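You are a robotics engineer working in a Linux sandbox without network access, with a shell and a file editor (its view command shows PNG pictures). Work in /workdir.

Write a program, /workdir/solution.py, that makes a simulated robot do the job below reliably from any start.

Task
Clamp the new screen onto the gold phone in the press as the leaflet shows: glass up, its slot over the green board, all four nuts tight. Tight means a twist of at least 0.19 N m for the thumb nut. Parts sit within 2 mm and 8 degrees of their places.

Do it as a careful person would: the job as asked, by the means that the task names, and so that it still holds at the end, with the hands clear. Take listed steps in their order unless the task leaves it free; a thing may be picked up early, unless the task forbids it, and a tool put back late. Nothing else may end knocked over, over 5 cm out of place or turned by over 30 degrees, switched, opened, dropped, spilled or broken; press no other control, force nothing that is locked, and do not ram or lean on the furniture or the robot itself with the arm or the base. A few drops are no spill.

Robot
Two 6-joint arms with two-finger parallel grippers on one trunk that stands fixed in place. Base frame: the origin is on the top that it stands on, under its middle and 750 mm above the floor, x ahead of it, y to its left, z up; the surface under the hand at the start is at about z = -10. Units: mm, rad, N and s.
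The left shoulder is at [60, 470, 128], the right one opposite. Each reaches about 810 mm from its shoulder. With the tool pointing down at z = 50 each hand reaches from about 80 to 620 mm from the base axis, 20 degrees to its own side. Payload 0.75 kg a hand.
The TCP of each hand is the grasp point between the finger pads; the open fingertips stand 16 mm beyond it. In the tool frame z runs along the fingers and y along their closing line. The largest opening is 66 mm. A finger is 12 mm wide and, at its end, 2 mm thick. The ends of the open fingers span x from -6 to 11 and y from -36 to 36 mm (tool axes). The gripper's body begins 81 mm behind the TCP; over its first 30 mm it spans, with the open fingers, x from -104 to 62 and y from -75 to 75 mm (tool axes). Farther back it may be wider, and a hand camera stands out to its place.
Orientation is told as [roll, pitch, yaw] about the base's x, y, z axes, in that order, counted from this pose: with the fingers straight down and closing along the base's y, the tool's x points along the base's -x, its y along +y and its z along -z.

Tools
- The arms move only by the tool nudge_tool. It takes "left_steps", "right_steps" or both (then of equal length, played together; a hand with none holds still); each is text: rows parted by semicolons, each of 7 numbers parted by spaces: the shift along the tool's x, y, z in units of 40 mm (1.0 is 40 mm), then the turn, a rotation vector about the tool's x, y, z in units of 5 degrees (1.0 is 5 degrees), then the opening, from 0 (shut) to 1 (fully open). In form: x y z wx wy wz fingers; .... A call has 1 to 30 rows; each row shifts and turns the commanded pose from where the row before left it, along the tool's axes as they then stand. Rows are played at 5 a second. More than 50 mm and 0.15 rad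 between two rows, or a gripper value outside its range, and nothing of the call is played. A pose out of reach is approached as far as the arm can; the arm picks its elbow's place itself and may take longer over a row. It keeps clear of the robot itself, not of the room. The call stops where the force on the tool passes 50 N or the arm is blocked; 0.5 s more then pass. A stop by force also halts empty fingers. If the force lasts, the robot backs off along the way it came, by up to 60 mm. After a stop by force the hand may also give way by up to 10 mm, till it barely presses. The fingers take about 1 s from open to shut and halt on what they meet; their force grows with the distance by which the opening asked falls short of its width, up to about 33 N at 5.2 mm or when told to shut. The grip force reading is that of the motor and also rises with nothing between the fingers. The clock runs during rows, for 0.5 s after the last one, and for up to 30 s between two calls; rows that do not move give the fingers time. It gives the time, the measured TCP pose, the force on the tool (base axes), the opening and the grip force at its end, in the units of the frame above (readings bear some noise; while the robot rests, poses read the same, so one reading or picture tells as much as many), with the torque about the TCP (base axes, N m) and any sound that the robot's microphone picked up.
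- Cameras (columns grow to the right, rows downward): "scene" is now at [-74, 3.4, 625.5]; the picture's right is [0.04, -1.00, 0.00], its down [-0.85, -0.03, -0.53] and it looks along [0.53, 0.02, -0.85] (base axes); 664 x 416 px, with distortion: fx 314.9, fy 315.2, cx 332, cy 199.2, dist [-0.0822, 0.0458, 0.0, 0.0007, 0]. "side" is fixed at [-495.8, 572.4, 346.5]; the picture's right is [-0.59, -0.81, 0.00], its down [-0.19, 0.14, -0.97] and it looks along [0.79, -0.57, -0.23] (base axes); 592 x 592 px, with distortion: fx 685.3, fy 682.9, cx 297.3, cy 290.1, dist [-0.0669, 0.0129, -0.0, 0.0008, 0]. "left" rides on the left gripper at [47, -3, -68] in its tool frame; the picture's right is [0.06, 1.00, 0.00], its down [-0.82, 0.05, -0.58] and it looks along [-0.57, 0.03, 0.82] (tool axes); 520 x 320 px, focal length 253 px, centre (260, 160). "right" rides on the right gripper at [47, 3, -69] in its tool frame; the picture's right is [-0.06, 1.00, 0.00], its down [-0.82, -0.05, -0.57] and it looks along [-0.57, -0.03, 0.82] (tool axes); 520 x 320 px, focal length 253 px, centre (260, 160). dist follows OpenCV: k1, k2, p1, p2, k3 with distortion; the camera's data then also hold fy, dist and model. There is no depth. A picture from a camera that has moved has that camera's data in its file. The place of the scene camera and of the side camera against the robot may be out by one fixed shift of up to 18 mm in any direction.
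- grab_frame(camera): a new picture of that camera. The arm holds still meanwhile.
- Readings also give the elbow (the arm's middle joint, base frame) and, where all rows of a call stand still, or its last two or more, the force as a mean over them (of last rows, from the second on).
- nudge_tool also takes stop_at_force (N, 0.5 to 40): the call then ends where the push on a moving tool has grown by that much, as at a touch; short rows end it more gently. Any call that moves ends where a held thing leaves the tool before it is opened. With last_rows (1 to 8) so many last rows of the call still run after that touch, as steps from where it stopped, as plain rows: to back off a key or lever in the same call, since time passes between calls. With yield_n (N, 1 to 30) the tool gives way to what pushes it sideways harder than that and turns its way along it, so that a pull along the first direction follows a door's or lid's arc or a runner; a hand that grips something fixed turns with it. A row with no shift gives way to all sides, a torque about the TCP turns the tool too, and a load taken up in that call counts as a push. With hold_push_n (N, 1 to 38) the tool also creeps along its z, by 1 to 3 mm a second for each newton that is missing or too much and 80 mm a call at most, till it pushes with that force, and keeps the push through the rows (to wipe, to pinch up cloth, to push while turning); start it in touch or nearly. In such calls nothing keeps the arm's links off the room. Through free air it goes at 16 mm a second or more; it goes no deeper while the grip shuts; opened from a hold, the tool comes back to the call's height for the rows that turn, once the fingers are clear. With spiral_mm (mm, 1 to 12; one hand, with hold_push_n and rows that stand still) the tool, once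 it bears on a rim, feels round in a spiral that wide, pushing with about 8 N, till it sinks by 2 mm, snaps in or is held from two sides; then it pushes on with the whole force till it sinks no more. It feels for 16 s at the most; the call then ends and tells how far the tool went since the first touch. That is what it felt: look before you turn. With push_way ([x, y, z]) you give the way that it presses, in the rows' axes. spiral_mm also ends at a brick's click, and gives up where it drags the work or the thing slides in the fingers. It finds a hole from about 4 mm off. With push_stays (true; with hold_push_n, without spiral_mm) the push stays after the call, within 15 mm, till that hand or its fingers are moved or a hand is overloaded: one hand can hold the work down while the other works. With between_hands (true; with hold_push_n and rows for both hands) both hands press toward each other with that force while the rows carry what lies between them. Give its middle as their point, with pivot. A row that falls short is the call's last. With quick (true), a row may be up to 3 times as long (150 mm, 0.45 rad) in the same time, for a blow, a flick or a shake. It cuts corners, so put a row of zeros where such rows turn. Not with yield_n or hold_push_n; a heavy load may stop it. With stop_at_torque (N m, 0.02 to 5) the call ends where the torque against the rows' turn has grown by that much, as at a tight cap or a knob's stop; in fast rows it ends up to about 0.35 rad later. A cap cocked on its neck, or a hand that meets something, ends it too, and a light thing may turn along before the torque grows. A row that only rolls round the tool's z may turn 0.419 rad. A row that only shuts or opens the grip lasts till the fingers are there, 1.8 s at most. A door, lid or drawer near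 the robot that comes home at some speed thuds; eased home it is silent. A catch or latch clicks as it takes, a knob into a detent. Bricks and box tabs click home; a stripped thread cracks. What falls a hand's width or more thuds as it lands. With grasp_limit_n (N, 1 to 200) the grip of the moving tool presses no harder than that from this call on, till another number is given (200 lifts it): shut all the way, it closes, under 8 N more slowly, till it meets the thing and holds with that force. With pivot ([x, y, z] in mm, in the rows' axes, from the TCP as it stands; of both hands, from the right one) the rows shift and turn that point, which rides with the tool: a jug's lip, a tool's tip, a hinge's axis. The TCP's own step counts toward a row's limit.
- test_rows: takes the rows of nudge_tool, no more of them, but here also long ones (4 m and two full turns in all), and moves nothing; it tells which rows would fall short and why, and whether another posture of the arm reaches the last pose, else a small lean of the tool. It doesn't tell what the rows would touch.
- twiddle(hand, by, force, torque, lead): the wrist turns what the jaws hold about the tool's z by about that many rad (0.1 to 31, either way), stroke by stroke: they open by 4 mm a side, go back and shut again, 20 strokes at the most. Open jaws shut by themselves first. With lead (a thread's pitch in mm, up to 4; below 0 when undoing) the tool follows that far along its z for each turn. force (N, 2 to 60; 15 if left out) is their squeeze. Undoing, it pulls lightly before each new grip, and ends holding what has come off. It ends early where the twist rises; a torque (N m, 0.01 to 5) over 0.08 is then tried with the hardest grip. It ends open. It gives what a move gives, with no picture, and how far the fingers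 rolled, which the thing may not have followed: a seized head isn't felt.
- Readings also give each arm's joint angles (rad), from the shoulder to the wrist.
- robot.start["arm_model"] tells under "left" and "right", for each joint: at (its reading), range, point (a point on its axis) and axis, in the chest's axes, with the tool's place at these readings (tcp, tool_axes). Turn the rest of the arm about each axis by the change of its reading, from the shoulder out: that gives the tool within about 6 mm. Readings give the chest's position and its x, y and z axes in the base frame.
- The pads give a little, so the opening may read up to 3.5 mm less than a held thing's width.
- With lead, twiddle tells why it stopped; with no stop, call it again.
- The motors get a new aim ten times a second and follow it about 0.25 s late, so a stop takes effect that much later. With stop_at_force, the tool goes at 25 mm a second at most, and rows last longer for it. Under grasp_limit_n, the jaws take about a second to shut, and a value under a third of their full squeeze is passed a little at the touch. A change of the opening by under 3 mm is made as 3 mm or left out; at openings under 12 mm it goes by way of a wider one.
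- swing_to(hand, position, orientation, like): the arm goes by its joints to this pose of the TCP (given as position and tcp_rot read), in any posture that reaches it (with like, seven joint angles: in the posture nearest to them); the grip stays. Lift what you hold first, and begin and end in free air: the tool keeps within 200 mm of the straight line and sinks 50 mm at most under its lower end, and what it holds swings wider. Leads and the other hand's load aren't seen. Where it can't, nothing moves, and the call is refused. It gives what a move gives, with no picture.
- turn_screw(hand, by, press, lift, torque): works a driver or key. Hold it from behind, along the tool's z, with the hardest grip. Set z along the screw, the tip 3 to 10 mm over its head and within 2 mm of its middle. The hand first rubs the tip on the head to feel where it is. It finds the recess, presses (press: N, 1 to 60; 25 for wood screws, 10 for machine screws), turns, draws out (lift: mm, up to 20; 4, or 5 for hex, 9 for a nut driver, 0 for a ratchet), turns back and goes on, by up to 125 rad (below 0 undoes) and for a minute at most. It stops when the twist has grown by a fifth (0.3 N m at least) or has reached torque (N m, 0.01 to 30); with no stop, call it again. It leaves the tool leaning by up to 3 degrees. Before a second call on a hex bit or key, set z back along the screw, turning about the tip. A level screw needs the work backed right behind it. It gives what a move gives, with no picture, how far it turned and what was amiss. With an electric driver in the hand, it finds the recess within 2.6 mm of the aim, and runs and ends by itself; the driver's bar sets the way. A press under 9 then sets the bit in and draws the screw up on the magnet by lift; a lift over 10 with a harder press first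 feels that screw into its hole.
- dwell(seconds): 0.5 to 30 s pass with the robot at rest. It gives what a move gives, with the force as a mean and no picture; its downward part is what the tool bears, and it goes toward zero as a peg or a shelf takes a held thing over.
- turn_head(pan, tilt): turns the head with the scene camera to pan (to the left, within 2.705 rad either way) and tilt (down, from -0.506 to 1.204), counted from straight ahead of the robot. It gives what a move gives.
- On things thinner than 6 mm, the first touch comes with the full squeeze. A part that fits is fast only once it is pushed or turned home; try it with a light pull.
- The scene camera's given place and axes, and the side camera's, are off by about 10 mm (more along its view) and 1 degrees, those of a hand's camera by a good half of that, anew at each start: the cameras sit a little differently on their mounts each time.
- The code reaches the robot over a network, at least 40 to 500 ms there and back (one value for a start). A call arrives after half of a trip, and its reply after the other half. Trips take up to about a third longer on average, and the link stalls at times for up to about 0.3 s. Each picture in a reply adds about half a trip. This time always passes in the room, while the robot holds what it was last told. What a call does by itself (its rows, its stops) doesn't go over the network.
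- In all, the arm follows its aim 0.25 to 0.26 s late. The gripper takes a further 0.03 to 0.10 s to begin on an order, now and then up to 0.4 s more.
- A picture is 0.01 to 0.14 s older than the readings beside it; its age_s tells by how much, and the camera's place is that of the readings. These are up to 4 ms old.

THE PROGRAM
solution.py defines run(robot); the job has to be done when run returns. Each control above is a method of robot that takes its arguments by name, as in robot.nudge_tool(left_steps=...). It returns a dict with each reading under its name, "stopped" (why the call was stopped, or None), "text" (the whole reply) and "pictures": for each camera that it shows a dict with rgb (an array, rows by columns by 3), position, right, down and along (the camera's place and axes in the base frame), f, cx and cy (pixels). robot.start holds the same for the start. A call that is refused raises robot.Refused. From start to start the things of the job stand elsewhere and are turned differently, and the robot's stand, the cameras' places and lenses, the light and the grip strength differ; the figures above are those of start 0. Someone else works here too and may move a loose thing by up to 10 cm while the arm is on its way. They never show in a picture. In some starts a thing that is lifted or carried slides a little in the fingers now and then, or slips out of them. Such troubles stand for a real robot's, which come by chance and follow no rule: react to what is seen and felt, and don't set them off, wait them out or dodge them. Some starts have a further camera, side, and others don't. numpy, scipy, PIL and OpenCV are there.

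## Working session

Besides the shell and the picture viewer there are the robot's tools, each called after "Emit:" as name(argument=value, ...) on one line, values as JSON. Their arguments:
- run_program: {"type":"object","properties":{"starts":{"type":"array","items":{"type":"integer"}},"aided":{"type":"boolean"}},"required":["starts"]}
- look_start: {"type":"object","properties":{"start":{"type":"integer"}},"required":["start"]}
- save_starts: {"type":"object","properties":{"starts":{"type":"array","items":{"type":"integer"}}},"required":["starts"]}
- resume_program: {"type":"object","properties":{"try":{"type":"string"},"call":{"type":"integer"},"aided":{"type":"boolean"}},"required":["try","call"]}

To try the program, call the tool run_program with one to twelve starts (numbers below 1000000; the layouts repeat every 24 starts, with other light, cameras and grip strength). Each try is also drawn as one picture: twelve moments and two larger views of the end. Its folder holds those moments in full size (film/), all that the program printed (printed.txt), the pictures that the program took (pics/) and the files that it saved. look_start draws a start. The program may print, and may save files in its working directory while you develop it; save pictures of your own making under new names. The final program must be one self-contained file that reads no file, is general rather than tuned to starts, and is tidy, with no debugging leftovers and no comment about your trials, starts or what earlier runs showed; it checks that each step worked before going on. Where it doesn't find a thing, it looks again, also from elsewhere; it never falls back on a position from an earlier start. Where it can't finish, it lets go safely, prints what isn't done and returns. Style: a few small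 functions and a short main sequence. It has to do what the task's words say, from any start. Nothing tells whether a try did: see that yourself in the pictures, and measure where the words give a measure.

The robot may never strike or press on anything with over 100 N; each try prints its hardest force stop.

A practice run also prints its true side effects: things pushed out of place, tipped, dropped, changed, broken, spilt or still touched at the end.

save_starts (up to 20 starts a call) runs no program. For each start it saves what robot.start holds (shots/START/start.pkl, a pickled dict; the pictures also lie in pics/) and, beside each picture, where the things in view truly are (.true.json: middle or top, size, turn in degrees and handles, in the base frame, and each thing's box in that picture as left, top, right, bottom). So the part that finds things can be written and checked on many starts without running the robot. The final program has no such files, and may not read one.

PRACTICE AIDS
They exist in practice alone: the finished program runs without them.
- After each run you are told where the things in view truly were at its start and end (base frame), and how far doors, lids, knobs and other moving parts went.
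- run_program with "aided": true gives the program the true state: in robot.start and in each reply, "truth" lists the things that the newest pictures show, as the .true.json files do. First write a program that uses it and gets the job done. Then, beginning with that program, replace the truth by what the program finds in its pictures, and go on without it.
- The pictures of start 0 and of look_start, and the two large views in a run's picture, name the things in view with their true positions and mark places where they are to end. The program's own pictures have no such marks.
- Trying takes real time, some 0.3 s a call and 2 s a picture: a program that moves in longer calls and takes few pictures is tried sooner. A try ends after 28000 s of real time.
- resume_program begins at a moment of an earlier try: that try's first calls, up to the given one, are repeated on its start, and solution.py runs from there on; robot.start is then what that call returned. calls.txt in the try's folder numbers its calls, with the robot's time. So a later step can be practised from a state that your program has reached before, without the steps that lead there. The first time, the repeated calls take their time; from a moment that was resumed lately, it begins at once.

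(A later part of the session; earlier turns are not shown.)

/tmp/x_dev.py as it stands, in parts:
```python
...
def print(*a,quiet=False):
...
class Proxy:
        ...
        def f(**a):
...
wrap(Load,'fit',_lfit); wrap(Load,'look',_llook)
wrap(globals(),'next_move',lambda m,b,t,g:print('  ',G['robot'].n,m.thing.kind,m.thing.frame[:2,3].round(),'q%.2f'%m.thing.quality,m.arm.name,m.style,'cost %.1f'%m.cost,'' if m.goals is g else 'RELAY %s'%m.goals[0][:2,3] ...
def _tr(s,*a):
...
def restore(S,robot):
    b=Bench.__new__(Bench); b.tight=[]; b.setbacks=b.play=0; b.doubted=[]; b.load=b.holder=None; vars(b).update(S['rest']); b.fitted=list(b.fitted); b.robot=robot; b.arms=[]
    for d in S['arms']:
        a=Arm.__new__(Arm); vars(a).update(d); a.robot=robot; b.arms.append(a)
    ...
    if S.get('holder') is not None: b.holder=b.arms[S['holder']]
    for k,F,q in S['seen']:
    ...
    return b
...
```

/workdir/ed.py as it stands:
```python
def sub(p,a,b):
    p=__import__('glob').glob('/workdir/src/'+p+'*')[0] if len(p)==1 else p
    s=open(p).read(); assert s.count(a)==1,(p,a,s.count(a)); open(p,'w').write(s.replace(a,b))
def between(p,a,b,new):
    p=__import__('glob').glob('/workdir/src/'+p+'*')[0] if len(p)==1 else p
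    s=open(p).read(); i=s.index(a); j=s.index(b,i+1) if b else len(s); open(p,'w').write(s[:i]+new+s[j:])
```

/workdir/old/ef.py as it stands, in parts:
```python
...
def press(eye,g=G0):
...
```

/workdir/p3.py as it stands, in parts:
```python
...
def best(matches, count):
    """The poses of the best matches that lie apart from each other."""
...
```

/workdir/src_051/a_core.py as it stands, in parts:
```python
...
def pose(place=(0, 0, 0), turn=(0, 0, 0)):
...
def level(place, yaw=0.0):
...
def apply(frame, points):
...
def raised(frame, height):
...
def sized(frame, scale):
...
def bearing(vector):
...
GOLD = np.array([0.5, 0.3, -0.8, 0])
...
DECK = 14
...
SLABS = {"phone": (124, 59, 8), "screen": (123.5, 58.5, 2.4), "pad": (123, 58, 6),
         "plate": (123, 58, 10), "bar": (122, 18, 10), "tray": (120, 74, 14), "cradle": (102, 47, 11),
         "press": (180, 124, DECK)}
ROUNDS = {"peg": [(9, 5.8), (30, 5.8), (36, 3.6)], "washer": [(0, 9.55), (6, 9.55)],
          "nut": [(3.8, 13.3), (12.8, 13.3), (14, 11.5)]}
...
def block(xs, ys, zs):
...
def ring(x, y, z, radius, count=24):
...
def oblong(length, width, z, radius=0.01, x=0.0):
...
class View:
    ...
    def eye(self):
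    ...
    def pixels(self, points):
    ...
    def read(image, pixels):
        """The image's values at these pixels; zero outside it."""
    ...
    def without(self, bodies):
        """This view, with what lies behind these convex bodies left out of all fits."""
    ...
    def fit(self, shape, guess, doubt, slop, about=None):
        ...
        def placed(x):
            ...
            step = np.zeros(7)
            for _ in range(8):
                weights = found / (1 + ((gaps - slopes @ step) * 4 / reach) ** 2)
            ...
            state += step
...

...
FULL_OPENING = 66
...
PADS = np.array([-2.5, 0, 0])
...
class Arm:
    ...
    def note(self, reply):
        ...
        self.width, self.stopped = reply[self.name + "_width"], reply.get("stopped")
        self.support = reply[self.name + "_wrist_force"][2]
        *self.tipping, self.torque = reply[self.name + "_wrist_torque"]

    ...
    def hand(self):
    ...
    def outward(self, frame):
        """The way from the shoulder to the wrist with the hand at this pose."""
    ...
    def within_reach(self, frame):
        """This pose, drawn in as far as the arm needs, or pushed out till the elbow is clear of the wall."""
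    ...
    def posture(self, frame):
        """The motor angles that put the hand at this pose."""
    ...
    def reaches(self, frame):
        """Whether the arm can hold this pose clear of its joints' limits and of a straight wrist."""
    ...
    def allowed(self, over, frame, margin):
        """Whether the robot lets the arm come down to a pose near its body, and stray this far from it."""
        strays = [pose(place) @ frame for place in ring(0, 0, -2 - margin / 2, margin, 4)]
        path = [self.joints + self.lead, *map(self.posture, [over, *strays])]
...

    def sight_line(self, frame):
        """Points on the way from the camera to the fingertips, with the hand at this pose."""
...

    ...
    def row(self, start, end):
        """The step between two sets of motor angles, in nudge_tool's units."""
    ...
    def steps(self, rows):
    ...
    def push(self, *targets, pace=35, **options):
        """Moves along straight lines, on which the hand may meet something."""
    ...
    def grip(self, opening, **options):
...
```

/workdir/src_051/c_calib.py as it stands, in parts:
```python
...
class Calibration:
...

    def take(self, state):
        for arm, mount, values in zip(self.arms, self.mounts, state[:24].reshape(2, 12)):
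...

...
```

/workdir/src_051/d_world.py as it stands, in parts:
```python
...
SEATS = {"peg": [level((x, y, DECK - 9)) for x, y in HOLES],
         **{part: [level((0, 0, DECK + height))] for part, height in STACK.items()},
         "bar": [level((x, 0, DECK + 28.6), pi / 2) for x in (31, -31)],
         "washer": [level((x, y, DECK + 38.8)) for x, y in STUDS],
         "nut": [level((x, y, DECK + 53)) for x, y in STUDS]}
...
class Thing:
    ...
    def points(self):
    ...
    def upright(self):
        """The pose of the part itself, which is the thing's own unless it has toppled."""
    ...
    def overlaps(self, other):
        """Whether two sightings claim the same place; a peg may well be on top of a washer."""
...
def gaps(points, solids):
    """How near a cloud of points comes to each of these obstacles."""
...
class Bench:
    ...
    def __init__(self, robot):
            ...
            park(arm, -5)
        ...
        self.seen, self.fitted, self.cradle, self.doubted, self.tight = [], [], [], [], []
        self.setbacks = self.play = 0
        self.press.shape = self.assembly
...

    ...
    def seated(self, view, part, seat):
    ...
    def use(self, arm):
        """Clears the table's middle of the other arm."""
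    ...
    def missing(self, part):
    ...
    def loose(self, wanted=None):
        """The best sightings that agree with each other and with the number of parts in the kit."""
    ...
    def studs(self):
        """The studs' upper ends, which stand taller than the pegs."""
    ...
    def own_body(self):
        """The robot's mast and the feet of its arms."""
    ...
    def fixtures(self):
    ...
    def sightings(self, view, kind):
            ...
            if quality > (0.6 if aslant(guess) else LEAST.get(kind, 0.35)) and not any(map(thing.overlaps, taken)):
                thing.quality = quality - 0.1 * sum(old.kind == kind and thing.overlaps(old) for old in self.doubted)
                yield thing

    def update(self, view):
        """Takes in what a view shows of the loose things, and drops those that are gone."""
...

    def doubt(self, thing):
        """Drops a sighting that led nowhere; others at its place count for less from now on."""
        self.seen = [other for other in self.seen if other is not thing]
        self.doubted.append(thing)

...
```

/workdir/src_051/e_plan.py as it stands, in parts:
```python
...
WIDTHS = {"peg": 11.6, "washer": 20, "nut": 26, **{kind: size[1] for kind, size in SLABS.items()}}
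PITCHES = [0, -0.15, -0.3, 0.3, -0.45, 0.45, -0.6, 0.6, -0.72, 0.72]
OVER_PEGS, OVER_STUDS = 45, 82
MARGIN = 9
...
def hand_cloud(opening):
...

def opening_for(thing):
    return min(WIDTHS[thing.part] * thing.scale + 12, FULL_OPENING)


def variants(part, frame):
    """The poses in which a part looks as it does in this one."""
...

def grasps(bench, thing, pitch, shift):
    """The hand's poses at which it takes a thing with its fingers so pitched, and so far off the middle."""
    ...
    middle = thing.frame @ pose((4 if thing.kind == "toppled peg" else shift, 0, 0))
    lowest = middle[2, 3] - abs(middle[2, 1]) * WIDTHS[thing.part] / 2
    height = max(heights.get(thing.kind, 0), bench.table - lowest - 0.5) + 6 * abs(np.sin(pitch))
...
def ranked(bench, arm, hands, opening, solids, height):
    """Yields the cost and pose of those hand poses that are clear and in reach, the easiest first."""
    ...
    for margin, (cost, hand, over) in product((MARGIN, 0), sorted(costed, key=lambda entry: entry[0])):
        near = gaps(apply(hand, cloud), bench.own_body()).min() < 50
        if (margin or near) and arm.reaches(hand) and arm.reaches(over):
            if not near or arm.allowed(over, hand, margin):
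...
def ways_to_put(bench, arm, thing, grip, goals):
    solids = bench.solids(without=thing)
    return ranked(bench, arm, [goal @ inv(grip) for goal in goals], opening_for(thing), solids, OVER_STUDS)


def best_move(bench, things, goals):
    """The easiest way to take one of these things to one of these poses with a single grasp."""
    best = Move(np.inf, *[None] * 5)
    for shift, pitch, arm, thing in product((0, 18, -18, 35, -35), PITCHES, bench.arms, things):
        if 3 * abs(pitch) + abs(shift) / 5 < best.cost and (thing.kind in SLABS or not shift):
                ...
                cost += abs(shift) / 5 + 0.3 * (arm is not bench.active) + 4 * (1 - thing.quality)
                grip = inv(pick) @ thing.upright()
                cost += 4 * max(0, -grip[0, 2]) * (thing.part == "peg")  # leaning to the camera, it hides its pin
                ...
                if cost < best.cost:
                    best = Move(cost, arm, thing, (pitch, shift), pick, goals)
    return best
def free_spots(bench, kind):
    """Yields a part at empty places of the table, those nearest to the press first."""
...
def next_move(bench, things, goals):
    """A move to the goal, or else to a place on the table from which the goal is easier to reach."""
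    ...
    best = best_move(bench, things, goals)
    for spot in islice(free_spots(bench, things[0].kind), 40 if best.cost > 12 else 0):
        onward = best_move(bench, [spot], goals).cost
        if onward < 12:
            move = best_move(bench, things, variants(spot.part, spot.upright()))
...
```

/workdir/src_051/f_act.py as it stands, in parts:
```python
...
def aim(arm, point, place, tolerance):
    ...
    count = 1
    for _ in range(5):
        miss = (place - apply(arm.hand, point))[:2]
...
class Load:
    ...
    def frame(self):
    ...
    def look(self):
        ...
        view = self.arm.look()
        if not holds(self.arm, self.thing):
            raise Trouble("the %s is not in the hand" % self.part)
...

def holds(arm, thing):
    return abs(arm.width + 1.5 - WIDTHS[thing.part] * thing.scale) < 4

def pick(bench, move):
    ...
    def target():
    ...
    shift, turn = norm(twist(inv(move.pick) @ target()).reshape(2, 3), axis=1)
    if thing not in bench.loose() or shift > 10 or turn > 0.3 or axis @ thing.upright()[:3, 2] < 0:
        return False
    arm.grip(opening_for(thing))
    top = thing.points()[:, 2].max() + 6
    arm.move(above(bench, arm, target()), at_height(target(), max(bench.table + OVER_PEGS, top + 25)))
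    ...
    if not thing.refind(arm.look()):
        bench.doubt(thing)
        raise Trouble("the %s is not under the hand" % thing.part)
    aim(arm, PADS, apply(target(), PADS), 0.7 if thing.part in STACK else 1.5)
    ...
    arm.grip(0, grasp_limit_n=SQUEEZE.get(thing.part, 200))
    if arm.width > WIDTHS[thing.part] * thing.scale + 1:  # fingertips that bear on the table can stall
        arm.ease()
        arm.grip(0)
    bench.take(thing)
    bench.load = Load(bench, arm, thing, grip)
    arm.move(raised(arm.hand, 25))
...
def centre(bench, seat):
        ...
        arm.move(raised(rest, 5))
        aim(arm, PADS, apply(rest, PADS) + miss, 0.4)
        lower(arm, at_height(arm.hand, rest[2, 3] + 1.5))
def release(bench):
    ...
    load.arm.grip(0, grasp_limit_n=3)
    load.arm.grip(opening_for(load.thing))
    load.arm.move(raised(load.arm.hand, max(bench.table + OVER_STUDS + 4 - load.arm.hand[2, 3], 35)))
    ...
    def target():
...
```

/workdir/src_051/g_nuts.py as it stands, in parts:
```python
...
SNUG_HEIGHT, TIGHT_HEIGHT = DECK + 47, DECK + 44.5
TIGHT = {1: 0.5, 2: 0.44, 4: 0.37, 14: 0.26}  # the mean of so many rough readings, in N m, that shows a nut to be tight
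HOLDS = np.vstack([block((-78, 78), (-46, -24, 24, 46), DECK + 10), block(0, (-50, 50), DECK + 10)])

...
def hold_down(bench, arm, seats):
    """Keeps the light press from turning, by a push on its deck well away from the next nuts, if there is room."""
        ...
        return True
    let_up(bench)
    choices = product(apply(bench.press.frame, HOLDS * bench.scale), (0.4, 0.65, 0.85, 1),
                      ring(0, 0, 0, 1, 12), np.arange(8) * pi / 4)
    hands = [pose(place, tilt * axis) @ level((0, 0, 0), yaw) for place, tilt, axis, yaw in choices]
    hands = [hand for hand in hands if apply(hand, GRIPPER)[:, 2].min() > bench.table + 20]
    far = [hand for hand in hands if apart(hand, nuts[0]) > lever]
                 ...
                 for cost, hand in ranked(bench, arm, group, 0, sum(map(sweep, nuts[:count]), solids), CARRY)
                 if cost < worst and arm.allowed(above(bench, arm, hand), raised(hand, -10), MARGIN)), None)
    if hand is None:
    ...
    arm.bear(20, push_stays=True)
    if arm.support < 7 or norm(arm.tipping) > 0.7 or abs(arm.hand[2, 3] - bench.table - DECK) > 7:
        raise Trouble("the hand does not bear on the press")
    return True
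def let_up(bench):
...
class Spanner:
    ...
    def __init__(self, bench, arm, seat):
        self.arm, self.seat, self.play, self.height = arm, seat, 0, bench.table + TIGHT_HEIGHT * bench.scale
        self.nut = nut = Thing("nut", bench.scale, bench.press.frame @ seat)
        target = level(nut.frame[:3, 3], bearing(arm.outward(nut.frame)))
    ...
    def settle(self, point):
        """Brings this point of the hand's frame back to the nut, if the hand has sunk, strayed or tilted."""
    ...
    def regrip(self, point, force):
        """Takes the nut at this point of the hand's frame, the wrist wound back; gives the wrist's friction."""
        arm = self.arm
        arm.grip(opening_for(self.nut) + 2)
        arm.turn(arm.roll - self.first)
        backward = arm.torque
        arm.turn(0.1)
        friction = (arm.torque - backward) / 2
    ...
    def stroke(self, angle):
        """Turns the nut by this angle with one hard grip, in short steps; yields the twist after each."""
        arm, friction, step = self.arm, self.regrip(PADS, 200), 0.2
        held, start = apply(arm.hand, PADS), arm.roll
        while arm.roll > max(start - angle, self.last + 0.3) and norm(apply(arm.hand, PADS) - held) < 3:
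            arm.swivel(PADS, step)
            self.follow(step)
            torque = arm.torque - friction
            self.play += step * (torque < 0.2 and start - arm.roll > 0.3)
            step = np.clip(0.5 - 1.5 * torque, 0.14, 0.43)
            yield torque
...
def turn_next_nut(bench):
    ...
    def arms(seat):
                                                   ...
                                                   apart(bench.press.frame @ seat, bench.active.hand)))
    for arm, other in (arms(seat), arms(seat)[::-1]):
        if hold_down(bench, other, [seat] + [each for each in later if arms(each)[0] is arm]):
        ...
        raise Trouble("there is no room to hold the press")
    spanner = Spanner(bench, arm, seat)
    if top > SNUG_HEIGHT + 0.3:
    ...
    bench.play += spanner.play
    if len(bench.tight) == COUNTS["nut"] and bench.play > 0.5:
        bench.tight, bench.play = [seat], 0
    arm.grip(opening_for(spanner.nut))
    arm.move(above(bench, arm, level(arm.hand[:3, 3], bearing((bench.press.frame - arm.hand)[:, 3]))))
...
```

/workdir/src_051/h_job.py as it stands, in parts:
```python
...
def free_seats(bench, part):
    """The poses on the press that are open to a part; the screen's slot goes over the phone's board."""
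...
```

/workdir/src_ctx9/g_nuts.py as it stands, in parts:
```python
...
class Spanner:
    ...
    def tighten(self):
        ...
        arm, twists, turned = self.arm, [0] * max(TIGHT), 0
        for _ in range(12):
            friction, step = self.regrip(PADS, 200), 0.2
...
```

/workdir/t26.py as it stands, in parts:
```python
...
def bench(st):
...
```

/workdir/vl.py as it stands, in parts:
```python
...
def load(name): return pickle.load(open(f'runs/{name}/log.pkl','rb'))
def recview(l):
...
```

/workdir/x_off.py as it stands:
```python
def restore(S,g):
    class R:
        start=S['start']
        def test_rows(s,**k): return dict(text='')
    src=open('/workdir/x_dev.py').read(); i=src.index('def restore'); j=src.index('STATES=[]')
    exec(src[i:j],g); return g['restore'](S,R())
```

```bash
cd /workdir && cat > p14.py <<'E'
from ed import *
# allowed
between('a','        strays = [pose(place) @ frame','    def sight_line','''        strays = [self.within_reach(pose(place) @ frame) for place in ring(0, 0, -2 - margin / 2, margin, 4)]
        path = [*np.linspace(self.joints + self.lead, self.posture(over), 6), *map(self.posture, strays)]
        reply = self.robot.test_rows(**self.steps((*self.row(a, b), 1) for a, b in zip(path, path[1:])))
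        short_rows, _, reason = reply["text"].partition("(")
        return "robot's body" not in reason or set(short_rows).isdisjoint("56789")

''')
sub('a','''        self.support = reply[self.name + "_wrist_force"][2]
''','''        self.support, self.held_off = reply[self.name + "_wrist_force"][2], "robot's body" in reply.get("text", "")
''')
# grasps
between('e','def opening_for','def variants','''def width_of(thing, grip):
    """A thing's width between the fingers, which may hold a toppled peg by its ends."""
    return thing.scale * (ROUNDS["peg"][-1][0] if abs(grip[1, 2]) > 0.7 else WIDTHS[thing.part])


def opening_for(thing, grip=pose()):
    return min(width_of(thing, grip) + 12, FULL_OPENING)


''')
between('e','def grasps','    lowest = middle','''def handholds(kind):
    """The places in a thing's frame at which the fingers may take it, each with its cost."""
    if kind == "toppled peg":
        return [(level((4, 0, 0)), 0)] + [(level((-2, y, -2), pi / 2), 1 + abs(y) / 2) for y in (0, 2.5, -2.5)]
    return [(level((x, 0, 0)), abs(x) / 5) for x in ((0, 18, -18, 35, -35) if kind in SLABS else (0,))]


def grasps(bench, thing, pitch, handhold):
    """The hand's poses at which it takes a thing with its fingers so pitched; a peg is held above the stack."""
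    peg = 17 if bench.missing("phone") else 21 if bench.missing("screen") else 23
    heights = {"peg": peg * thing.scale, "toppled peg": 3 - 4 * abs(pitch), "screen": -1.5, "pad": 1,
               "plate": 2, "bar": 3.5, "washer": -1}
    middle = thing.frame @ handhold
''')
sub('e','''bench.own_body()).min() < 50
''','''bench.own_body()).min() < 50 or arm.outward(hand)[0] < 70
''')
sub('e','''    solids = bench.solids(without=thing)
    return ranked(bench, arm, [goal @ inv(grip) for goal in goals], opening_for(thing), solids, OVER_STUDS)
''','''    hands, solids = [goal @ inv(grip) for goal in goals], bench.solids(without=thing)
    return ranked(bench, arm, hands, opening_for(thing, grip), solids, OVER_STUDS)
''')
between('e','    for shift, pitch, arm, thing in product','                grip = inv(pick)','''    for (handhold, extra), pitch, arm, thing in product(handholds(things[0].kind), PITCHES, bench.arms, things):
        if 3 * abs(pitch) + extra < best.cost:
            hands, solids = grasps(bench, thing, pitch, handhold), bench.solids(without=thing)
            picks = ranked(bench, arm, hands, opening_for(thing, inv(hands[0]) @ thing.upright()), solids, OVER_PEGS)
            for cost, pick in islice(picks, 1 if thing.kind in ROUNDS else 2):
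                cost += extra + 0.3 * (arm is not bench.active) + 4 * (1 - thing.quality)
''')
sub('e','(pitch, shift), pick','(pitch, handhold), pick')
sub('e','''    for spot in islice(free_spots(bench, things[0].kind), 40 if best.cost > 12 else 0):
''','''    relay = best.cost > 12 and best_move(bench, things, [thing.upright() for thing in things]).arm
    for spot in islice(free_spots(bench, things[0].kind), 40 if relay else 0):
''')
sub('f','''def holds(arm, thing):
    return abs(arm.width + 1.5 - WIDTHS[thing.part] * thing.scale) < 4''','''def holds(arm, thing, grip=pose()):
    return abs(arm.width + 1.5 - width_of(thing, grip)) < 4''')
sub('f','holds(self.arm, self.thing)','holds(self.arm, self.thing, self.grip)')
sub('f','''    arm.grip(opening_for(thing))
''','''    arm.grip(opening_for(thing, inv(target()) @ thing.upright()))
''')
sub('f','arm.width > WIDTHS[thing.part] * thing.scale + 1:','arm.width > width_of(thing, grip) + 1:')
sub('f','opening_for(load.thing))','opening_for(load.thing, load.grip))')
sub('f','apply(rest, PADS) + miss, 0.4)','apply(rest, PADS) + 0.7 * miss, 0.4)')
sub('h','for _ in range(5):','for _ in range(9):')
sub('x_dev.py',"m.arm.name,m.style,","m.arm.name,m.style[0],m.style[1][:3,3],")
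sub('t26.py',"m.style,","m.style[0],m.style[1][:2,3],"); sub('t76.py',"m.style,","m.style[0],m.style[1][:2,3],")
E
python p14.py && ./mk && cat > t90.py <<'E'
# offline: replay surveys, plan each toppled peg
from vl import *
import x_off
for x in sys.argv[1:]:
    r,a,b_=x.split(':'); a,b_=int(a),int(b_)
    D=load(r); S=[s for s in D['states'] if s['n']<=a][-1]; b=x_off.restore(S,globals()); b.seen=[]
    b.fitted=[f for f in b.fitted if f[0]!='peg']+[f for f in b.fitted if f[0]=='peg'][:3]
    for l in D['log']:
        if a<=l['n']<=b_ and l['by'] in('survey','find_press'):
            for k,F,q in l['fits']:
                if k=='press': b.press.frame=F
            b.update(recview(l))
    for t in b.loose('peg'):
        if t.kind=='peg': continue
        g=b.press.frame@free_seats(b,'peg'); t0=time.time()
        try: m=next_move(b,[t],g); o=(m.arm.name,m.style[0],m.style[1][:3,3],round(m.cost,1),m.goals[0][:3,3],'lying' if m.goals[0][2,2]<.5 else 'stand')
        except Trouble as e: o=e
        print(r,t.kind,t.frame[:2,3],'%.2f'%t.quality,o,'%.0fs'%(time.time()-t0))
    goals = [goal for spot in islice(free_spots(b, "peg"), 0, 24, 3) for goal in variants("peg", spot.frame)]
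    print('   onward',[round(float(best_move(b,[s],goals).cost),1) for s in islice(free_spots(b,'toppled peg'),12)])
E
python t90.py 051_start55:356:410 051_start96:404:470 051_start63:437:520
```

```text
1768 solution.py
051_start55 toppled peg [256.79 345.7 ] 0.54 ('left', -0.15, array([4., 0., 0.]), np.float64(3.9), array([150.37, -55.37,   6.29]), 'lying') 28s
051_start55 toppled peg [ 392.58 -309.71] 0.54 ('right', -0.3, array([-2.,  0., -2.]), np.float64(6.7), array([150.37, -55.37,   6.29]), 'lying') 22s
051_start55 toppled peg [182.5  -12.22] 0.49 ('right', 0, array([-2.,  0., -2.]), np.float64(5.5), array([150.37, -55.37,   6.29]), 'lying') 31s
   onward [inf, inf, 11.3, 18.3, 6.1, 5.6, inf, 8.4, inf, 6.3, inf, 11.3]
   onward [6.2, 17.0, 10.6, 6.1, 6.3, 19.0, inf, 5.8, inf, 17.1, 16.3, 6.3]
051_start63 toppled peg [ 82.66 -29.45] 0.61 no grasp takes a peg to its place 1s
051_start63 toppled peg [156.16  42.53] 0.57 no grasp takes a peg to its place 1s
   onward [6.0, 10.3, 5.8, 13.9, 5.5, 6.0, 12.2, 11.2, inf, 5.4, 5.4, 6.4]
```

```bash
cd /workdir && rm -f v/a.png; python t83.py 051_start63:437:520:83,-29:156,42 051_start96:404:720:469,-64 2>&1 | tail -3; cat > t91.py <<'E'
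from vl import *
import x_off
r,a,b_=sys.argv[1].split(':'); a,b_=int(a),int(b_)
D=load(r); S=[s for s in D['states'] if s['n']<=a][-1]; b=x_off.restore(S,globals()); b.seen=[]
b.fitted=[f for f in b.fitted if f[0]!='peg']+[f for f in b.fitted if f[0]=='peg'][:3]
for l in D['log']:
    if a<=l['n']<=b_ and l['by'] in('survey','find_press'):
        for k,F,q in l['fits']:
            if k=='press': b.press.frame=F
        b.update(recview(l))
print(b.press.frame[:3,3],np.degrees(bearing(b.press.frame[:,0])),b.table)
for t in b.loose('peg'):
    S_=b.solids(without=t); g=gaps(t.points(),S_); names=['fix%d'%i for i in range(len(b.fixtures()))]+[x.kind+'*' for x in b.placed()]+[x.kind for x in b.loose() if x is not t]
    print(t.kind,t.frame[:3,3],'yaw %.0f'%np.degrees(bearing(t.frame[:,0])),'q %.2f'%t.quality,[(names[i],round(float(g[i]),1)) for i in np.argsort(g)[:3]])
    for hh,_ in handholds(t.kind):
        o=[]
        for p in PITCHES:
            for h in grasps(b,t,p,hh):
                g=gaps(apply(h,hand_cloud(opening_for(t,inv(h)@t.upright()))),S_); o.append((round(float(g.min()),1),p,names[g.argmin()],[a.reaches(h) for a in b.arms]))
        print('   ',hh[:2,3],sorted(o,reverse=True)[:3])
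E
python t91.py 051_start63:437:520
```

```text
    r,n0,n1,p=a.split(':'); D=load(r); p=np.array([*map(float,p.split(',')),D['states'][0]['rest']['table']+6]); c=[]
    ^^^^^^^^^
ValueError: too many values to unpack (expected 4)
[192.65 -29.36  -1.49] 171.68789443803757 -0.9232271885143739
peg [240.73 -75.46   7.17] yaw 1 q 0.89 [('phone*', 0.8), ('fix1', 3.2), ('fix5', 14.1)]
    [0. 0.] [(6.6, 0.72, 'phone*', [np.True_, np.True_]), (6.6, 0.72, 'phone*', [np.True_, np.True_]), (6.6, 0.72, 'phone*', [np.True_, False])]
toppled peg [ 82.66 -29.45  -0.94] yaw 62 q 0.61 [('fix1', 2.9), ('fix10', 16.6), ('peg*', 19.9)]
    [4. 0.] [(-2.6, -0.6, 'peg*', [np.True_, np.True_]), (-3.0, -0.72, 'peg*', [np.True_, np.True_]), (-3.3, 0.6, 'fix11', [np.True_, np.True_])]
    [-2.  0.] [(-2.9, 0.3, 'peg*', [np.True_, np.True_]), (-3.3, -0.45, 'peg*', [np.True_, np.True_]), (-3.5, -0.6, 'peg*', [np.True_, np.True_])]
    [-2.   2.5] [(-3.2, 0.6, 'peg*', [np.True_, np.True_]), (-3.7, -0.72, 'peg*', [np.True_, np.True_]), (-3.8, 0.45, 'peg*', [np.True_, np.True_])]
    [-2.  -2.5] [(-2.9, 0.45, 'peg*', [np.True_, np.True_]), (-3.4, -0.6, 'peg*', [np.True_, np.True_]), (-3.8, 0.72, 'peg*', [np.True_, np.False_])]
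toppled peg [156.16  42.53  -2.75] yaw -111 q 0.57 [('fix1', 0.0), ('peg*', 5.5), ('fix4', 5.7)]
    [4. 0.] [(0.0, 0.72, 'fix1', [False, np.False_]), (0.0, 0.6, 'fix1', [False, np.True_]), (0.0, 0.45, 'fix1', [False, np.True_])]
    [-2.  0.] [(-1.9, -0.72, 'peg*', [np.True_, np.True_]), (-2.0, 0.72, 'peg*', [np.True_, np.True_]), (-2.8, 0.6, 'peg*', [np.True_, np.True_])]
    [-2.   2.5] [(-0.8, 0.72, 'peg*', [np.True_, np.True_]), (-1.3, 0.6, 'peg*', [np.True_, np.True_]), (-1.3, -0.72, 'fix3', [np.True_, np.True_])]
    [-2.  -2.5] [(-2.4, -0.15, 'peg*', [np.True_, np.True_]), (-2.6, -0.6, 'peg*', [np.True_, np.True_]), (-2.7, 0.6, 'peg*', [np.True_, np.False_])]
```

View /workdir/v/a.png

```text
The path /workdir/v/a.png does not exist. Please provide a valid path.
```

```bash
cd /workdir && python t83.py 051_start63:437:520:83,-29 051_start63:437:520:156,42 051_start96:404:720:469,-64 2>&1 | tail -3
```

```text
(no output)
```

View /workdir/v/a.png

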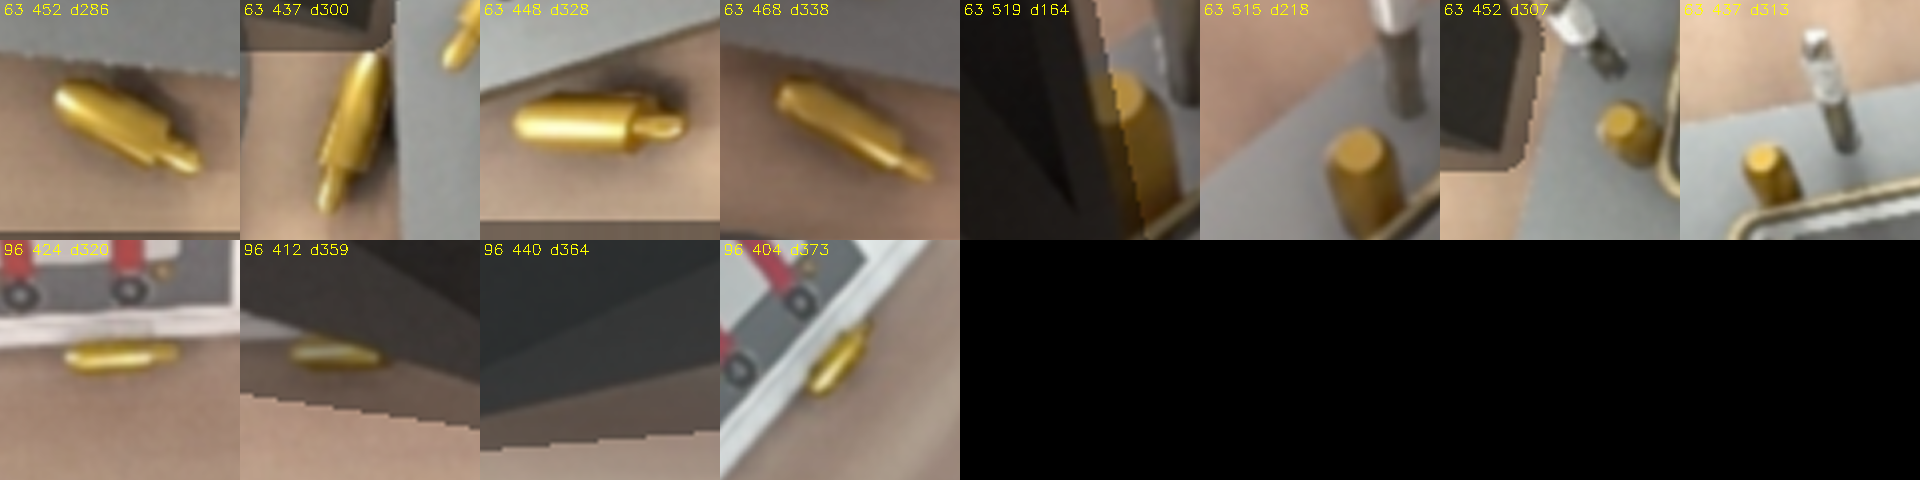

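```bash
cd /workdir && python t91.py 051_start96:404:720; grep -v "^      " runs/051_start96/trace.txt | sed -n '/step 7/,$p' | cut -c1-150 | head -40
```

```text
[307.92  20.96 -10.03] 89.74954346070976 -10.068005628687612
peg [272.98  69.01  -3.59] yaw -2 q 0.95 [('phone*', 1.2), ('fix1', 1.6), ('screen*', 8.0)]
    [0. 0.] [(4.3, 0.72, 'screen*', [False, np.True_]), (4.3, 0.72, 'screen*', [False, np.True_]), (4.3, 0.72, 'screen*', [False, np.True_])]
peg [271.53 -27.    -1.47] yaw 1 q 0.95 [('phone*', 2.2), ('fix1', 3.7), ('screen*', 5.9)]
    [0. 0.] [(6.5, 0.72, 'screen*', [np.True_, np.False_]), (6.5, 0.72, 'screen*', [np.True_, False]), (6.5, 0.72, 'screen*', [np.True_, False])]
peg [158.46  78.24 -10.22] yaw -0 q 0.75 [('washer', 2.3), ('nut', 34.7), ('washer', 37.5)]
    [0. 0.] [(16.9, 0.72, 'washer', [False, np.True_]), (16.9, 0.72, 'washer', [False, np.True_]), (16.9, 0.72, 'washer', [False, np.True_])]
step 7 screen call 368 t 766
   371 screen [ 291. -236.] q0.99 right (0, 0) cost 4.3 
step 8 pad call 401 t 834
  STOCK 404 8 -> 7
survey 440 s 0.962 [307.9  20.8 -10. ] [ 770. -542.] 4.3 top0.49 14
   TROUBLE 716 next_move
Setback: no grasp takes a peg to its place.
step 7 peg call 720 t 1112
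survey 756 s 0.962 [307.9  21.  -10. ] [ 770. -542.] 4.3 top0.38 14
   TROUBLE 1032 next_move
Setback: no grasp takes a peg to its place.
step 7 peg call 1036 t 1396
survey 1072 s 0.962 [308.3  21.   -9.9] [ 770. -542.] 4.3 top0.36 14
   TROUBLE 1351 next_move
Setback: no grasp takes a peg to its place.
step 7 peg call 1355 t 1584
survey 1391 s 0.962 [307.9  21.1  -9.6] [ 770. -542.] 4.3 top0.36 14
   TROUBLE 1666 next_move
Setback: no grasp takes a peg to its place.
step 7 peg call 1670 t 1776
survey 1706 s 0.962 [308.1  21.1 -10.2] [ 770. -542.] 4.3 top0.27 14
   1707 toppled peg [ 312. -216.] q0.27 right (0.72, 0) cost 9.7 RELAY [410.  35.]
survey 1747 s 0.962 [308.1  21.1 -10.2] [ 770. -542.] 4.3 top0.25 14
   1747 toppled peg [ 312. -216.] q0.25 right (0.6, 0) cost 9.6 RELAY [410.  35.]
survey 1787 s 0.962 [308.1  21.1 -10.2] [ 770. -542.] 4.3 top0.22 14
   TROUBLE 2068 next_move
Setback: no grasp takes a peg to its place.
step 7 peg call 2072 t 2125
survey 2108 s 0.962 [308.1  21.1 -10. ] [ 770. -542.] 4.3 top0.09 14
   TROUBLE 2387 next_move
Setback: no grasp takes a peg to its place.
step 7 peg call 2391 t 2310
survey 2427 s 0.962 [308.   21.1 -10.2] [ 770. -542.] 4.3 top0.27 14
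   2427 toppled peg [ 312. -216.] q0.27 right (0.6, 0) cost 9.5 RELAY [410.  35.]
survey 2467 s 0.962 [308.   21.1 -10.2] [ 770. -542.] 4.3 top-0.09 14
   TROUBLE 2741 next_move
Setback: no grasp takes a peg to its place.
step 7 peg call 2745 t 2579
survey 2781 s 0.962 [308.1  21.1 -10. ] [ 770. -542.] 4.3 top0.25 14
   2792 toppled peg [192. 455.] q0.25 left (0.6, 0) cost 10.0 RELAY [410.  35.]
```

```bash
cd /workdir && cat > t92.py <<'E'
from vl import *
import x_off
D=load('051_start96'); S=[s for s in D['states'] if s['n']==720][0]; b=x_off.restore(S,globals()); b.seen=[]; P=np.array([469,-64,b.table+6])
for l in D['log']:
    if 404<=l['n']<=440 and l['by'] in('survey','find_press'):
        v=recview(l); b.update(v); w=v.without([b.leaflet.points()])
        print(l['n'],v.eye.round(),v.pixels(P).round(),v.read(v.free,v.pixels(P[None])),w.read(w.free,w.pixels(P[None])),[(t.frame[:2,3].round().tolist(),round(float(t.quality),2)) for t in b.seen if t.part=='peg'])
print(b.leaflet.frame[:3,3],np.degrees(bearing(b.leaflet.frame[:,0])),apply(inv(b.leaflet.frame),P),gaps(P[None],b.fixtures())[0])
E
python t92.py
```

```text
404 [268.  90. 270.] [317. 231.] [1.] [1.] [([469.0, -62.0], 0.45)]
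408 [ 356. -426.  286.] [578. 130.] [0.] [0.] [([469.0, -62.0], 0.45)]
410 [ 194. -445.  288.] [531. 224.] [0.] [0.] [([469.0, -62.0], 0.45)]
412 [ 357. -248.  284.] [428. 134.] [0.] [0.] [([469.0, -62.0], 0.45)]
414 [ 194. -246.  288.] [393. 229.] [0.] [0.] [([469.0, -62.0], 0.45), ([313.0, -216.0], 0.26)]
416 [  -1. -174.  284.] [446. 283.] [0.] [0.] [([469.0, -62.0], 0.45), ([313.0, -216.0], 0.26)]
418 [  52. -235.  289.] [ -9. 201.] [0.] [0.] [([469.0, -62.0], 0.45), ([313.0, -216.0], 0.26)]
420 [ 74. -46. 288.] [263. 288.] [1.] [0.56] [([469.0, -62.0], 0.45), ([313.0, -216.0], 0.26), ([366.0, 79.0], 0.28)]
422 [215. -46. 287.] [260. 227.] [1.] [1.] [([469.0, -62.0], 0.45), ([313.0, -216.0], 0.26), ([366.0, 79.0], 0.28)]
424 [338. -67. 287.] [271. 149.] [1.] [1.] [([470.0, -63.0], 0.46), ([313.0, -216.0], 0.26), ([366.0, 79.0], 0.28)]
428 [359. 308. 283.] [-84. 120.] [0.] [0.] [([470.0, -63.0], 0.46), ([313.0, -216.0], 0.26), ([366.0, 79.0], 0.28)]
430 [197. 309. 285.] [-15. 224.] [0.] [0.] [([470.0, -63.0], 0.46), ([313.0, -216.0], 0.26), ([366.0, 79.0], 0.28), ([305.0, 247.0], 0.73)]
432 [ 40. 308. 285.] [119. 329.] [0.] [0.] [([470.0, -63.0], 0.46), ([313.0, -216.0], 0.26), ([366.0, 79.0], 0.28), ([305.0, 247.0], 0.73)]
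434 [ 55. 281. 283.] [465. 295.] [0.] [0.] [([470.0, -63.0], 0.46), ([313.0, -216.0], 0.26), ([366.0, 79.0], 0.28), ([305.0, 247.0], 0.73)]
436 [ 76. 128. 284.] [126. 290.] [1.] [1.] [([470.0, -63.0], 0.46), ([313.0, -216.0], 0.26), ([366.0, 79.0], 0.28), ([305.0, 247.0], 0.73), ([158.0, 78.0], 0.75)]
438 [219. 127. 284.] [112. 221.] [0.] [0.] [([470.0, -63.0], 0.46), ([313.0, -216.0], 0.26), ([305.0, 247.0], 0.73), ([158.0, 78.0], 0.75)]
440 [358. 129. 284.] [ 86. 129.] [0.] [0.] [([470.0, -63.0], 0.46), ([313.0, -216.0], 0.26), ([305.0, 247.0], 0.73), ([158.0, 78.0], 0.75)]
[471.88  67.25  -7.15] 1.5115438417202645 [  -6.34 -131.12    3.08] 4.0319300221933645
```

```bash
cd /workdir && cat > p15.py <<'E'
from ed import *
between('d','    def doubt(self, thing)','    def take(self','''    def doubt(self, thing, weight=1):
        """Drops a sighting that led nowhere; others at its place count for less from now on."""
        self.seen = [other for other in self.seen if other is not thing]
        self.doubted += [thing] * weight

''')
sub('f','''    if thing not in bench.loose() or shift''','''    if thing not in bench.seen:
        bench.doubt(thing, 3)
    if thing not in bench.loose() or shift''')
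sub('f','''    bench.take(thing)
''','''    if arm.width < 3:
        bench.doubt(thing, 3)
    bench.take(thing)
''')
sub('h','in range(8):','in range(12):')
E
python p15.py; ./mk; cat >> t92.py <<'E'
t=b.seen[0]; b.seen=[x for x in b.seen if x.part!='peg' or x is t]; m=next_move(b,[t],b.press.frame@free_seats(b,'peg')); print(m.arm.name,m.style,m.cost,m.goals[0][:3,3])
E
python t92.py | tail -5
```

```text
1772 solution.py
[471.88  67.25  -7.15] 1.5115438417202645 [  -6.34 -131.12    3.08] 4.0319300221933645
right (-0.15, array([[  1.,   0.,   0., -35.],
       [  0.,   1.,   0.,   0.],
       [  0.,   0.,   1.,   0.],
       [  0.,   0.,   0.,   1.]])) 14.792451988452765 [342.36 -27.32  -5.21]
```

```bash
cd /workdir && cat > p16.py <<'E'
from ed import *
sub('d','def doubt(self, thing, weight=1)','def doubt(self, thing)')
sub('d','self.doubted += [thing] * weight','self.doubted.append(thing)')
sub('f','''seen:
        bench.doubt(thing, 3)''','''seen:
        bench.doubt(thing)''')
sub('f','''< 3:
        bench.doubt(thing, 3)''','''< 3:
        bench.doubt(thing)''')
sub('d','''                thing.quality = quality - 0.1 * sum(old.kind == kind and thing.overlaps(old) for old in self.doubted)
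''','''                doubts = sum(old.kind == kind and thing.overlaps(old) for old in self.doubted)
                thing.quality = quality - doubts * (0.3 if kind == "peg" else 0.1)
''')
E
python p16.py; ./mk; sed -i 's/^t=b.seen\[0\]/t=[x for x in b.seen if x.kind=="toppled peg"][0]/; s/m.style,/m.style[0],m.style[1][:3,3],/' t92.py; python t92.py | tail -2
```

```text
1773 solution.py
[471.88  67.25  -7.15] 1.5115438417202645 [  -6.34 -131.12    3.08] 4.0319300221933645
right 0.3 [-2.   2.5 -2. ] 16.04879094200551 [410.    15.75  -4.29]
```

```bash
cd /workdir && cat > p17.py <<'E'
from ed import *
sub('e','if onward < 12:','if onward < (12 if upright else 8.5):')
sub('g','block((-78, 78), (-46, -24, 24, 46), DECK + 10)','block((-79, 79), (-50, -24, 24, 50), DECK + 10)')
sub('g','''    let_up(bench)
    choices = product(apply(bench.press.frame, HOLDS * bench.scale), (0.4, 0.65, 0.85, 1),
                      ring(0, 0, 0, 1, 12), np.arange(8) * pi / 4)
''','''    let_up(bench)
    bench.use(arm)
    choices = product(apply(bench.press.frame, HOLDS * bench.scale), (0.4, 0.55, 0.7, 0.85, 1),
                      ring(0, 0, 0, 1, 16), np.arange(8) * pi / 4)
''')
sub('g','raised(hand, -10), MARGIN))','raised(hand, -10), 15))')
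sub('g','''    if arm.support < 7 or norm(arm.tipping) > 0.7 or abs(arm.hand[2, 3] - bench.table - DECK) > 7:
''','''    if arm.held_off or arm.support < 7 or norm(arm.tipping) > 0.7 or abs(arm.hand[2, 3] - bench.table - DECK) > 7:
''')
sub('g','''        self.arm, self.seat, self.play, self.height = arm, seat, 0, bench.table + TIGHT_HEIGHT * bench.scale
''','''        self.arm, self.seat, self.height = arm, seat, bench.table + TIGHT_HEIGHT * bench.scale
        self.alone, self.play, self.peak = bench.holder is None, 0, 0
''')
sub('g','''        arm.grip(opening_for(self.nut) + 2)
''','''        arm.grip(opening_for(self.nut) + 2)
        if self.alone:
            self.settle(point)
''')
sub('g','''        """Turns the nut by this angle with one hard grip, in short steps; yields the twist after each."""
        arm, friction, step = self.arm, self.regrip(PADS, 200), 0.2
''','''        """Turns the nut by this angle with one hard grip, in short steps; yields the twist after each.

        Where the other hand has no room to hold the press, this one pushes it down by the nut.
        """
        arm, friction, step = self.arm, self.regrip(PADS, 200), 0.2
        if self.alone:
            arm.push(raised(arm.hand, -7))
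''')
sub('g','''            self.play += step * (torque < 0.2 and start - arm.roll > 0.3)
''','''            self.peak = max(self.peak, torque)
            self.play += step * (self.peak < 0.22 and start - arm.roll > 0.3)
''')
between('g','    for arm, other in (arms(seat)','    spanner = Spanner','''    pairs = [(arm, other) for arm, other in (arms(seat), arms(seat)[::-1])
             if bench.setbacks < 5 and (arm is arms(seat)[0] or norm(arm.outward(bench.press.frame @ seat)) < 585)]
    arm = next((arm for arm, other in pairs
                if hold_down(bench, other, [seat] + [each for each in later if arms(each)[0] is arm])), arms(seat)[0])
''')
sub('g','''bench.play > 0.5:
        bench.tight, bench.play = [seat], 0
''','''bench.play > 0.5 * 2 ** bench.rounds:
        bench.tight, bench.play, bench.rounds = [seat], 0, bench.rounds + 1
''')
sub('d','self.setbacks = self.play = 0','self.setbacks = self.play = self.rounds = 0')
sub('x_dev.py','b.setbacks=b.play=0','b.setbacks=b.play=b.rounds=0'); sub('t26.py','b.setbacks=b.play=0','b.setbacks=b.play=b.rounds=0')
E
python p17.py; ./mk; python lint.py; python t52.py | tail -5; ./tt 051_start110 765 790 | head -50
```

```text
1782 solution.py
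undefined top z
undefined top x
undefined top y
undefined top part
undefined top height
undefined top steep
undefined top turn
undefined top kind
undefined top size
long []
The screen is clamped and all four nuts are tight.
18 [617] 12.267527341842651
stock
The screen is clamped and all four nuts are tight.
21 [580] 11.790854930877686
 765 grip 54.7 9.1
 766 move z32.0 [ 0.5 0.2 -1. 0.3 -0.2 -0.1] F [ 2. 3. -4.9]
 768 trim [-0.3 -1.4] moved [-0.6 -0.5]
 770 trim [ 0.2 -0.4] moved [ 0.5 -1.3]
 771 lower z26.0 [-0.3 1.3 0.8 0.1 0.3 -0.1] F [-0.3 -0.5 3.4]
 772 grip 55.1 4.0
 773 refit press 0.73 [-0.2 0.3 -0.1 -0. -0. -0. ] z-0.3
 773 refit pad 0.82 [ 0.5 1. 0.1 -0. 0. -0.1] z25.0
 773 MISS pad [-0.5 -1. -0.1]
 774 grip 55.1 4.1
 775 grip 66.0 0.2
 776 move z86.0 [ 0.4 1.1 0.1 -0.1 0.1 -0.1] F [ 1. 1.9 -4.4]
 777 grip 66.0 0.0
 778 refit press 0.92 [ 0.1 -0.4 0. 0.1 0. 0.1] z-0.3
 778 refit pad 0.90 [ 0.6 0.5 0.5 0. 0. -0.4] z25.5
 778 CONFIRM pad [ 0.4 -0.7 0.5]
step 9 plate call 778 t 1322
 779 move z199.7 [ 0.7 -1.6 -2. 0.2 0.2 0.1] F [ 1.9 -0.2 -4.7]
 780 refit press 0.99 [-0. -0. 0.1 0. 0. 0. ] z-0.1
 780 refit peg 0.75 [-1. 1.3 0.1 0. -0. 0.8] z4.7
 780 refit peg 0.00 [0. 0. 0. 0. 0. 0.] z4.7
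 STOCK 780 9 -> 8
 781 grip 66.0 0.0
 782 move z210.0 [-2.4 1. -2.3 1.3 0.6 -0. ] F [-8.3 -0.8 -4. ]
 784 move z210.0 [ 0.2 2.6 1.4 0.4 -1. 0.1] F [ 6.1 -1.2 2.7]
 786 move z210.0 [-1. -2.3 -3.1 -0.7 0.5 -0.4] F [-5.1 -2.8 -4.4]
 788 move z210.0 [ 1.9 -2.4 -1. -0.7 0.3 0. ] F [-8.6 -5.7 -3.8]
 790 move z210.0 [ 0.4 0.5 0. -0.1 -0.6 -0.3] F [6.5 4.7 3.4]
```

```bash
cd /workdir && grep -v "^      " runs/051_start110/trace.txt | sed -n '/step 9/,/step 10/p' | cut -c1-150 | head -20; cat > t93.py <<'E'
from vl import *
import x_off
D=load('051_start110'); S=[s for s in D['states'] if s['n']==778][0]; b=x_off.restore(S,globals())
l=[l for l in D['log'] if l['n']==780][0]; v=recview(l); b.press.frame=l['fits'][0][1]
for k,seat in b.fitted[:6]:
    top=apply(b.press.frame@seat,b.scale*ring(0,0,34,3.5)); sh=v.read(v.without(b.studs()).free,v.pixels(top))>.99
    print(seat[:2,3],sh.sum(),np.median((v.read(v.log,v.pixels(top))@GOLD)),b.seated(v,'peg',seat),v.pixels(top.mean(0)))
c=v.pixels(b.press.frame[:3,3]).astype(int); im=cv2.imdecode(l['pic']['rgb'],1)[max(c[1]-90,0):c[1]+80,max(c[0]-110,0):c[0]+110,::-1]; cv2.imwrite('v/a.png',cv2.resize(im,None,fx=4,fy=4,interpolation=cv2.INTER_CUBIC))
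E
rm -f v/a.png; python t93.py
```

```text
step 9 plate call 778 t 1322
  STOCK 780 9 -> 8
survey 817 s 0.957 [ 278.9 -118.6   -0.5] [ 790. -650.] 6.2  13
   TROUBLE 954 next_move
Setback: no grasp takes a peg to its place.
  STOCK 959 8 -> 9
step 9 plate call 959 t 1489
   961 plate [ 447. -396.] q0.91 right (0, 0) cost 2.1 
step 10 bar call 1003 t 1551
[-65.58   0.  ] 24 0.5401652812957762 True [216.5  76.9]
[65.58  0.  ] 24 0.3294484853744504 False [308.   161.09]
[ 47.87 -34.47] 24 0.27399208545684794 True [274.88 170.97]
[47.87 34.47] 16 0.3181023836135861 True [321.46 129.61]
[-47.87  34.47] 24 0.5435638666152953 True [254.62  62.65]
[-47.87 -34.47] 24 0.45443162918090796 True [208.71 114.68]
```

View /workdir/v/a.png

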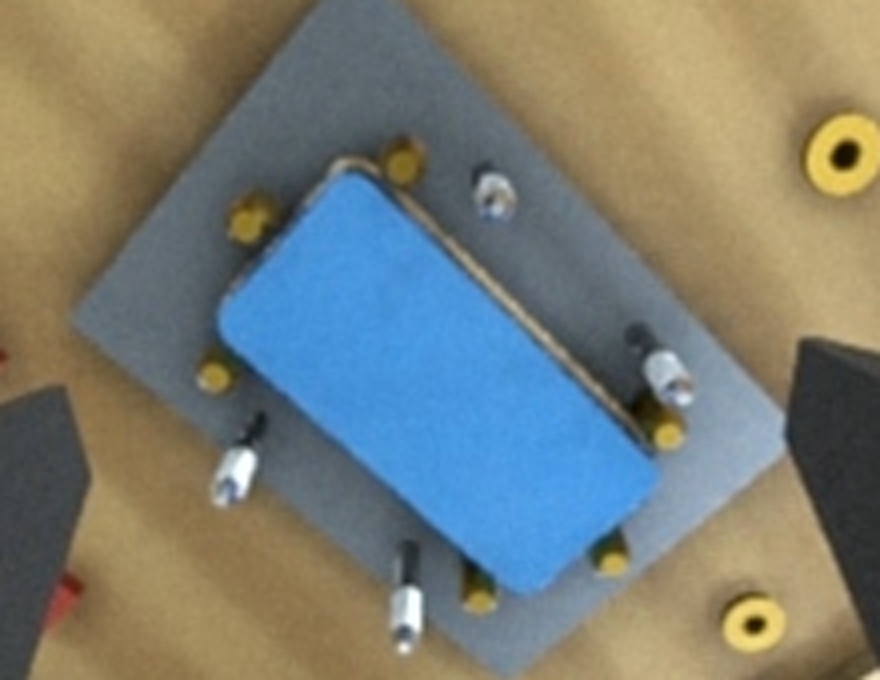

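```bash
cd /workdir && cat > t94.py <<'E'
from vl import *
import x_off,glob
for r in sorted(glob.glob('runs/051*'))+['runs/049_start26','runs/049_start86','runs/049_start40']:
    D=load(r[5:]); o=[]; dk=[]
    for l in [l for l in D['log'] if l['by']=='find_press' and l['fits']][:9]:
        S=[s for s in D['states'] if s['n']<=l['n']][-1]; b=x_off.restore(S,globals()); v=recview(l); b.press.frame=l['fits'][0][1]
        deck=np.median(v.read(v.log,v.pixels(apply(b.press.frame,b.scale*oblong(165,105,DECK))))@GOLD); dk.append(deck)
        if b.missing('phone'): continue
        for seat in SEATS['peg']:
            top=apply(b.press.frame@sized(seat,b.scale),b.scale*ring(0,0,34,3.5)); taller=b.studs()+[t.points() for t in b.placed() if t.kind in('bar','washer','nut')]; sh=v.read(v.without(taller).free,v.pixels(top))>.99
            if sh.sum()>=8: o.append(np.median((v.read(v.log,v.pixels(top))@GOLD)[sh])-deck)
    print(r[5:],'deck %.2f %.2f'%(min(dk),max(dk)),len(o),np.sort(o)[:12].round(2))
E
python t94.py
```

```text
051_start110 deck -0.12 -0.10 30 [0.29 0.33 0.34 0.36 0.37 0.37 0.39 0.42 0.42 0.44 0.44 0.45]
051_start49 deck 0.00 0.02 48 [-0.03 -0.03 -0.02 -0.02 -0.01 -0.01 -0.01  0.37  0.39  0.41  0.41  0.41]
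051_start50 deck 0.07 0.08 0 []
051_start51 deck -0.02 -0.01 44 [0.31 0.33 0.34 0.35 0.36 0.38 0.38 0.38 0.4  0.41 0.41 0.41]
051_start55 deck 0.05 0.06 48 [-0.03 -0.03 -0.03 -0.03 -0.03 -0.03 -0.03 -0.02 -0.01 -0.01 -0.    0.  ]
051_start63 deck 0.00 0.02 36 [-0.02 -0.    0.02  0.02  0.02  0.02  0.02  0.03  0.03  0.08  0.16  0.26]
051_start67 deck -0.01 0.00 18 [0.45 0.48 0.5  0.5  0.51 0.55 0.56 0.57 0.58 0.63 0.63 0.64]
051_start69 deck 0.09 0.10 32 [0.41 0.42 0.43 0.43 0.44 0.45 0.46 0.49 0.49 0.49 0.55 0.55]
051_start71 deck -0.02 -0.01 28 [0.46 0.46 0.47 0.49 0.51 0.51 0.51 0.52 0.53 0.53 0.53 0.56]
051_start96 deck -0.11 -0.10 48 [-0.01 -0.   -0.    0.    0.    0.    0.    0.52  0.54  0.54  0.56  0.57]
049_start26 deck -0.01 -0.00 42 [0.44 0.47 0.48 0.48 0.51 0.51 0.51 0.51 0.51 0.52 0.52 0.52]
049_start86 deck 0.15 0.17 33 [0.21 0.29 0.33 0.33 0.34 0.35 0.36 0.36 0.4  0.4  0.41 0.41]
049_start40 deck -0.08 -0.07 42 [0.35 0.36 0.36 0.37 0.38 0.39 0.39 0.4  0.4  0.41 0.42 0.42]
```

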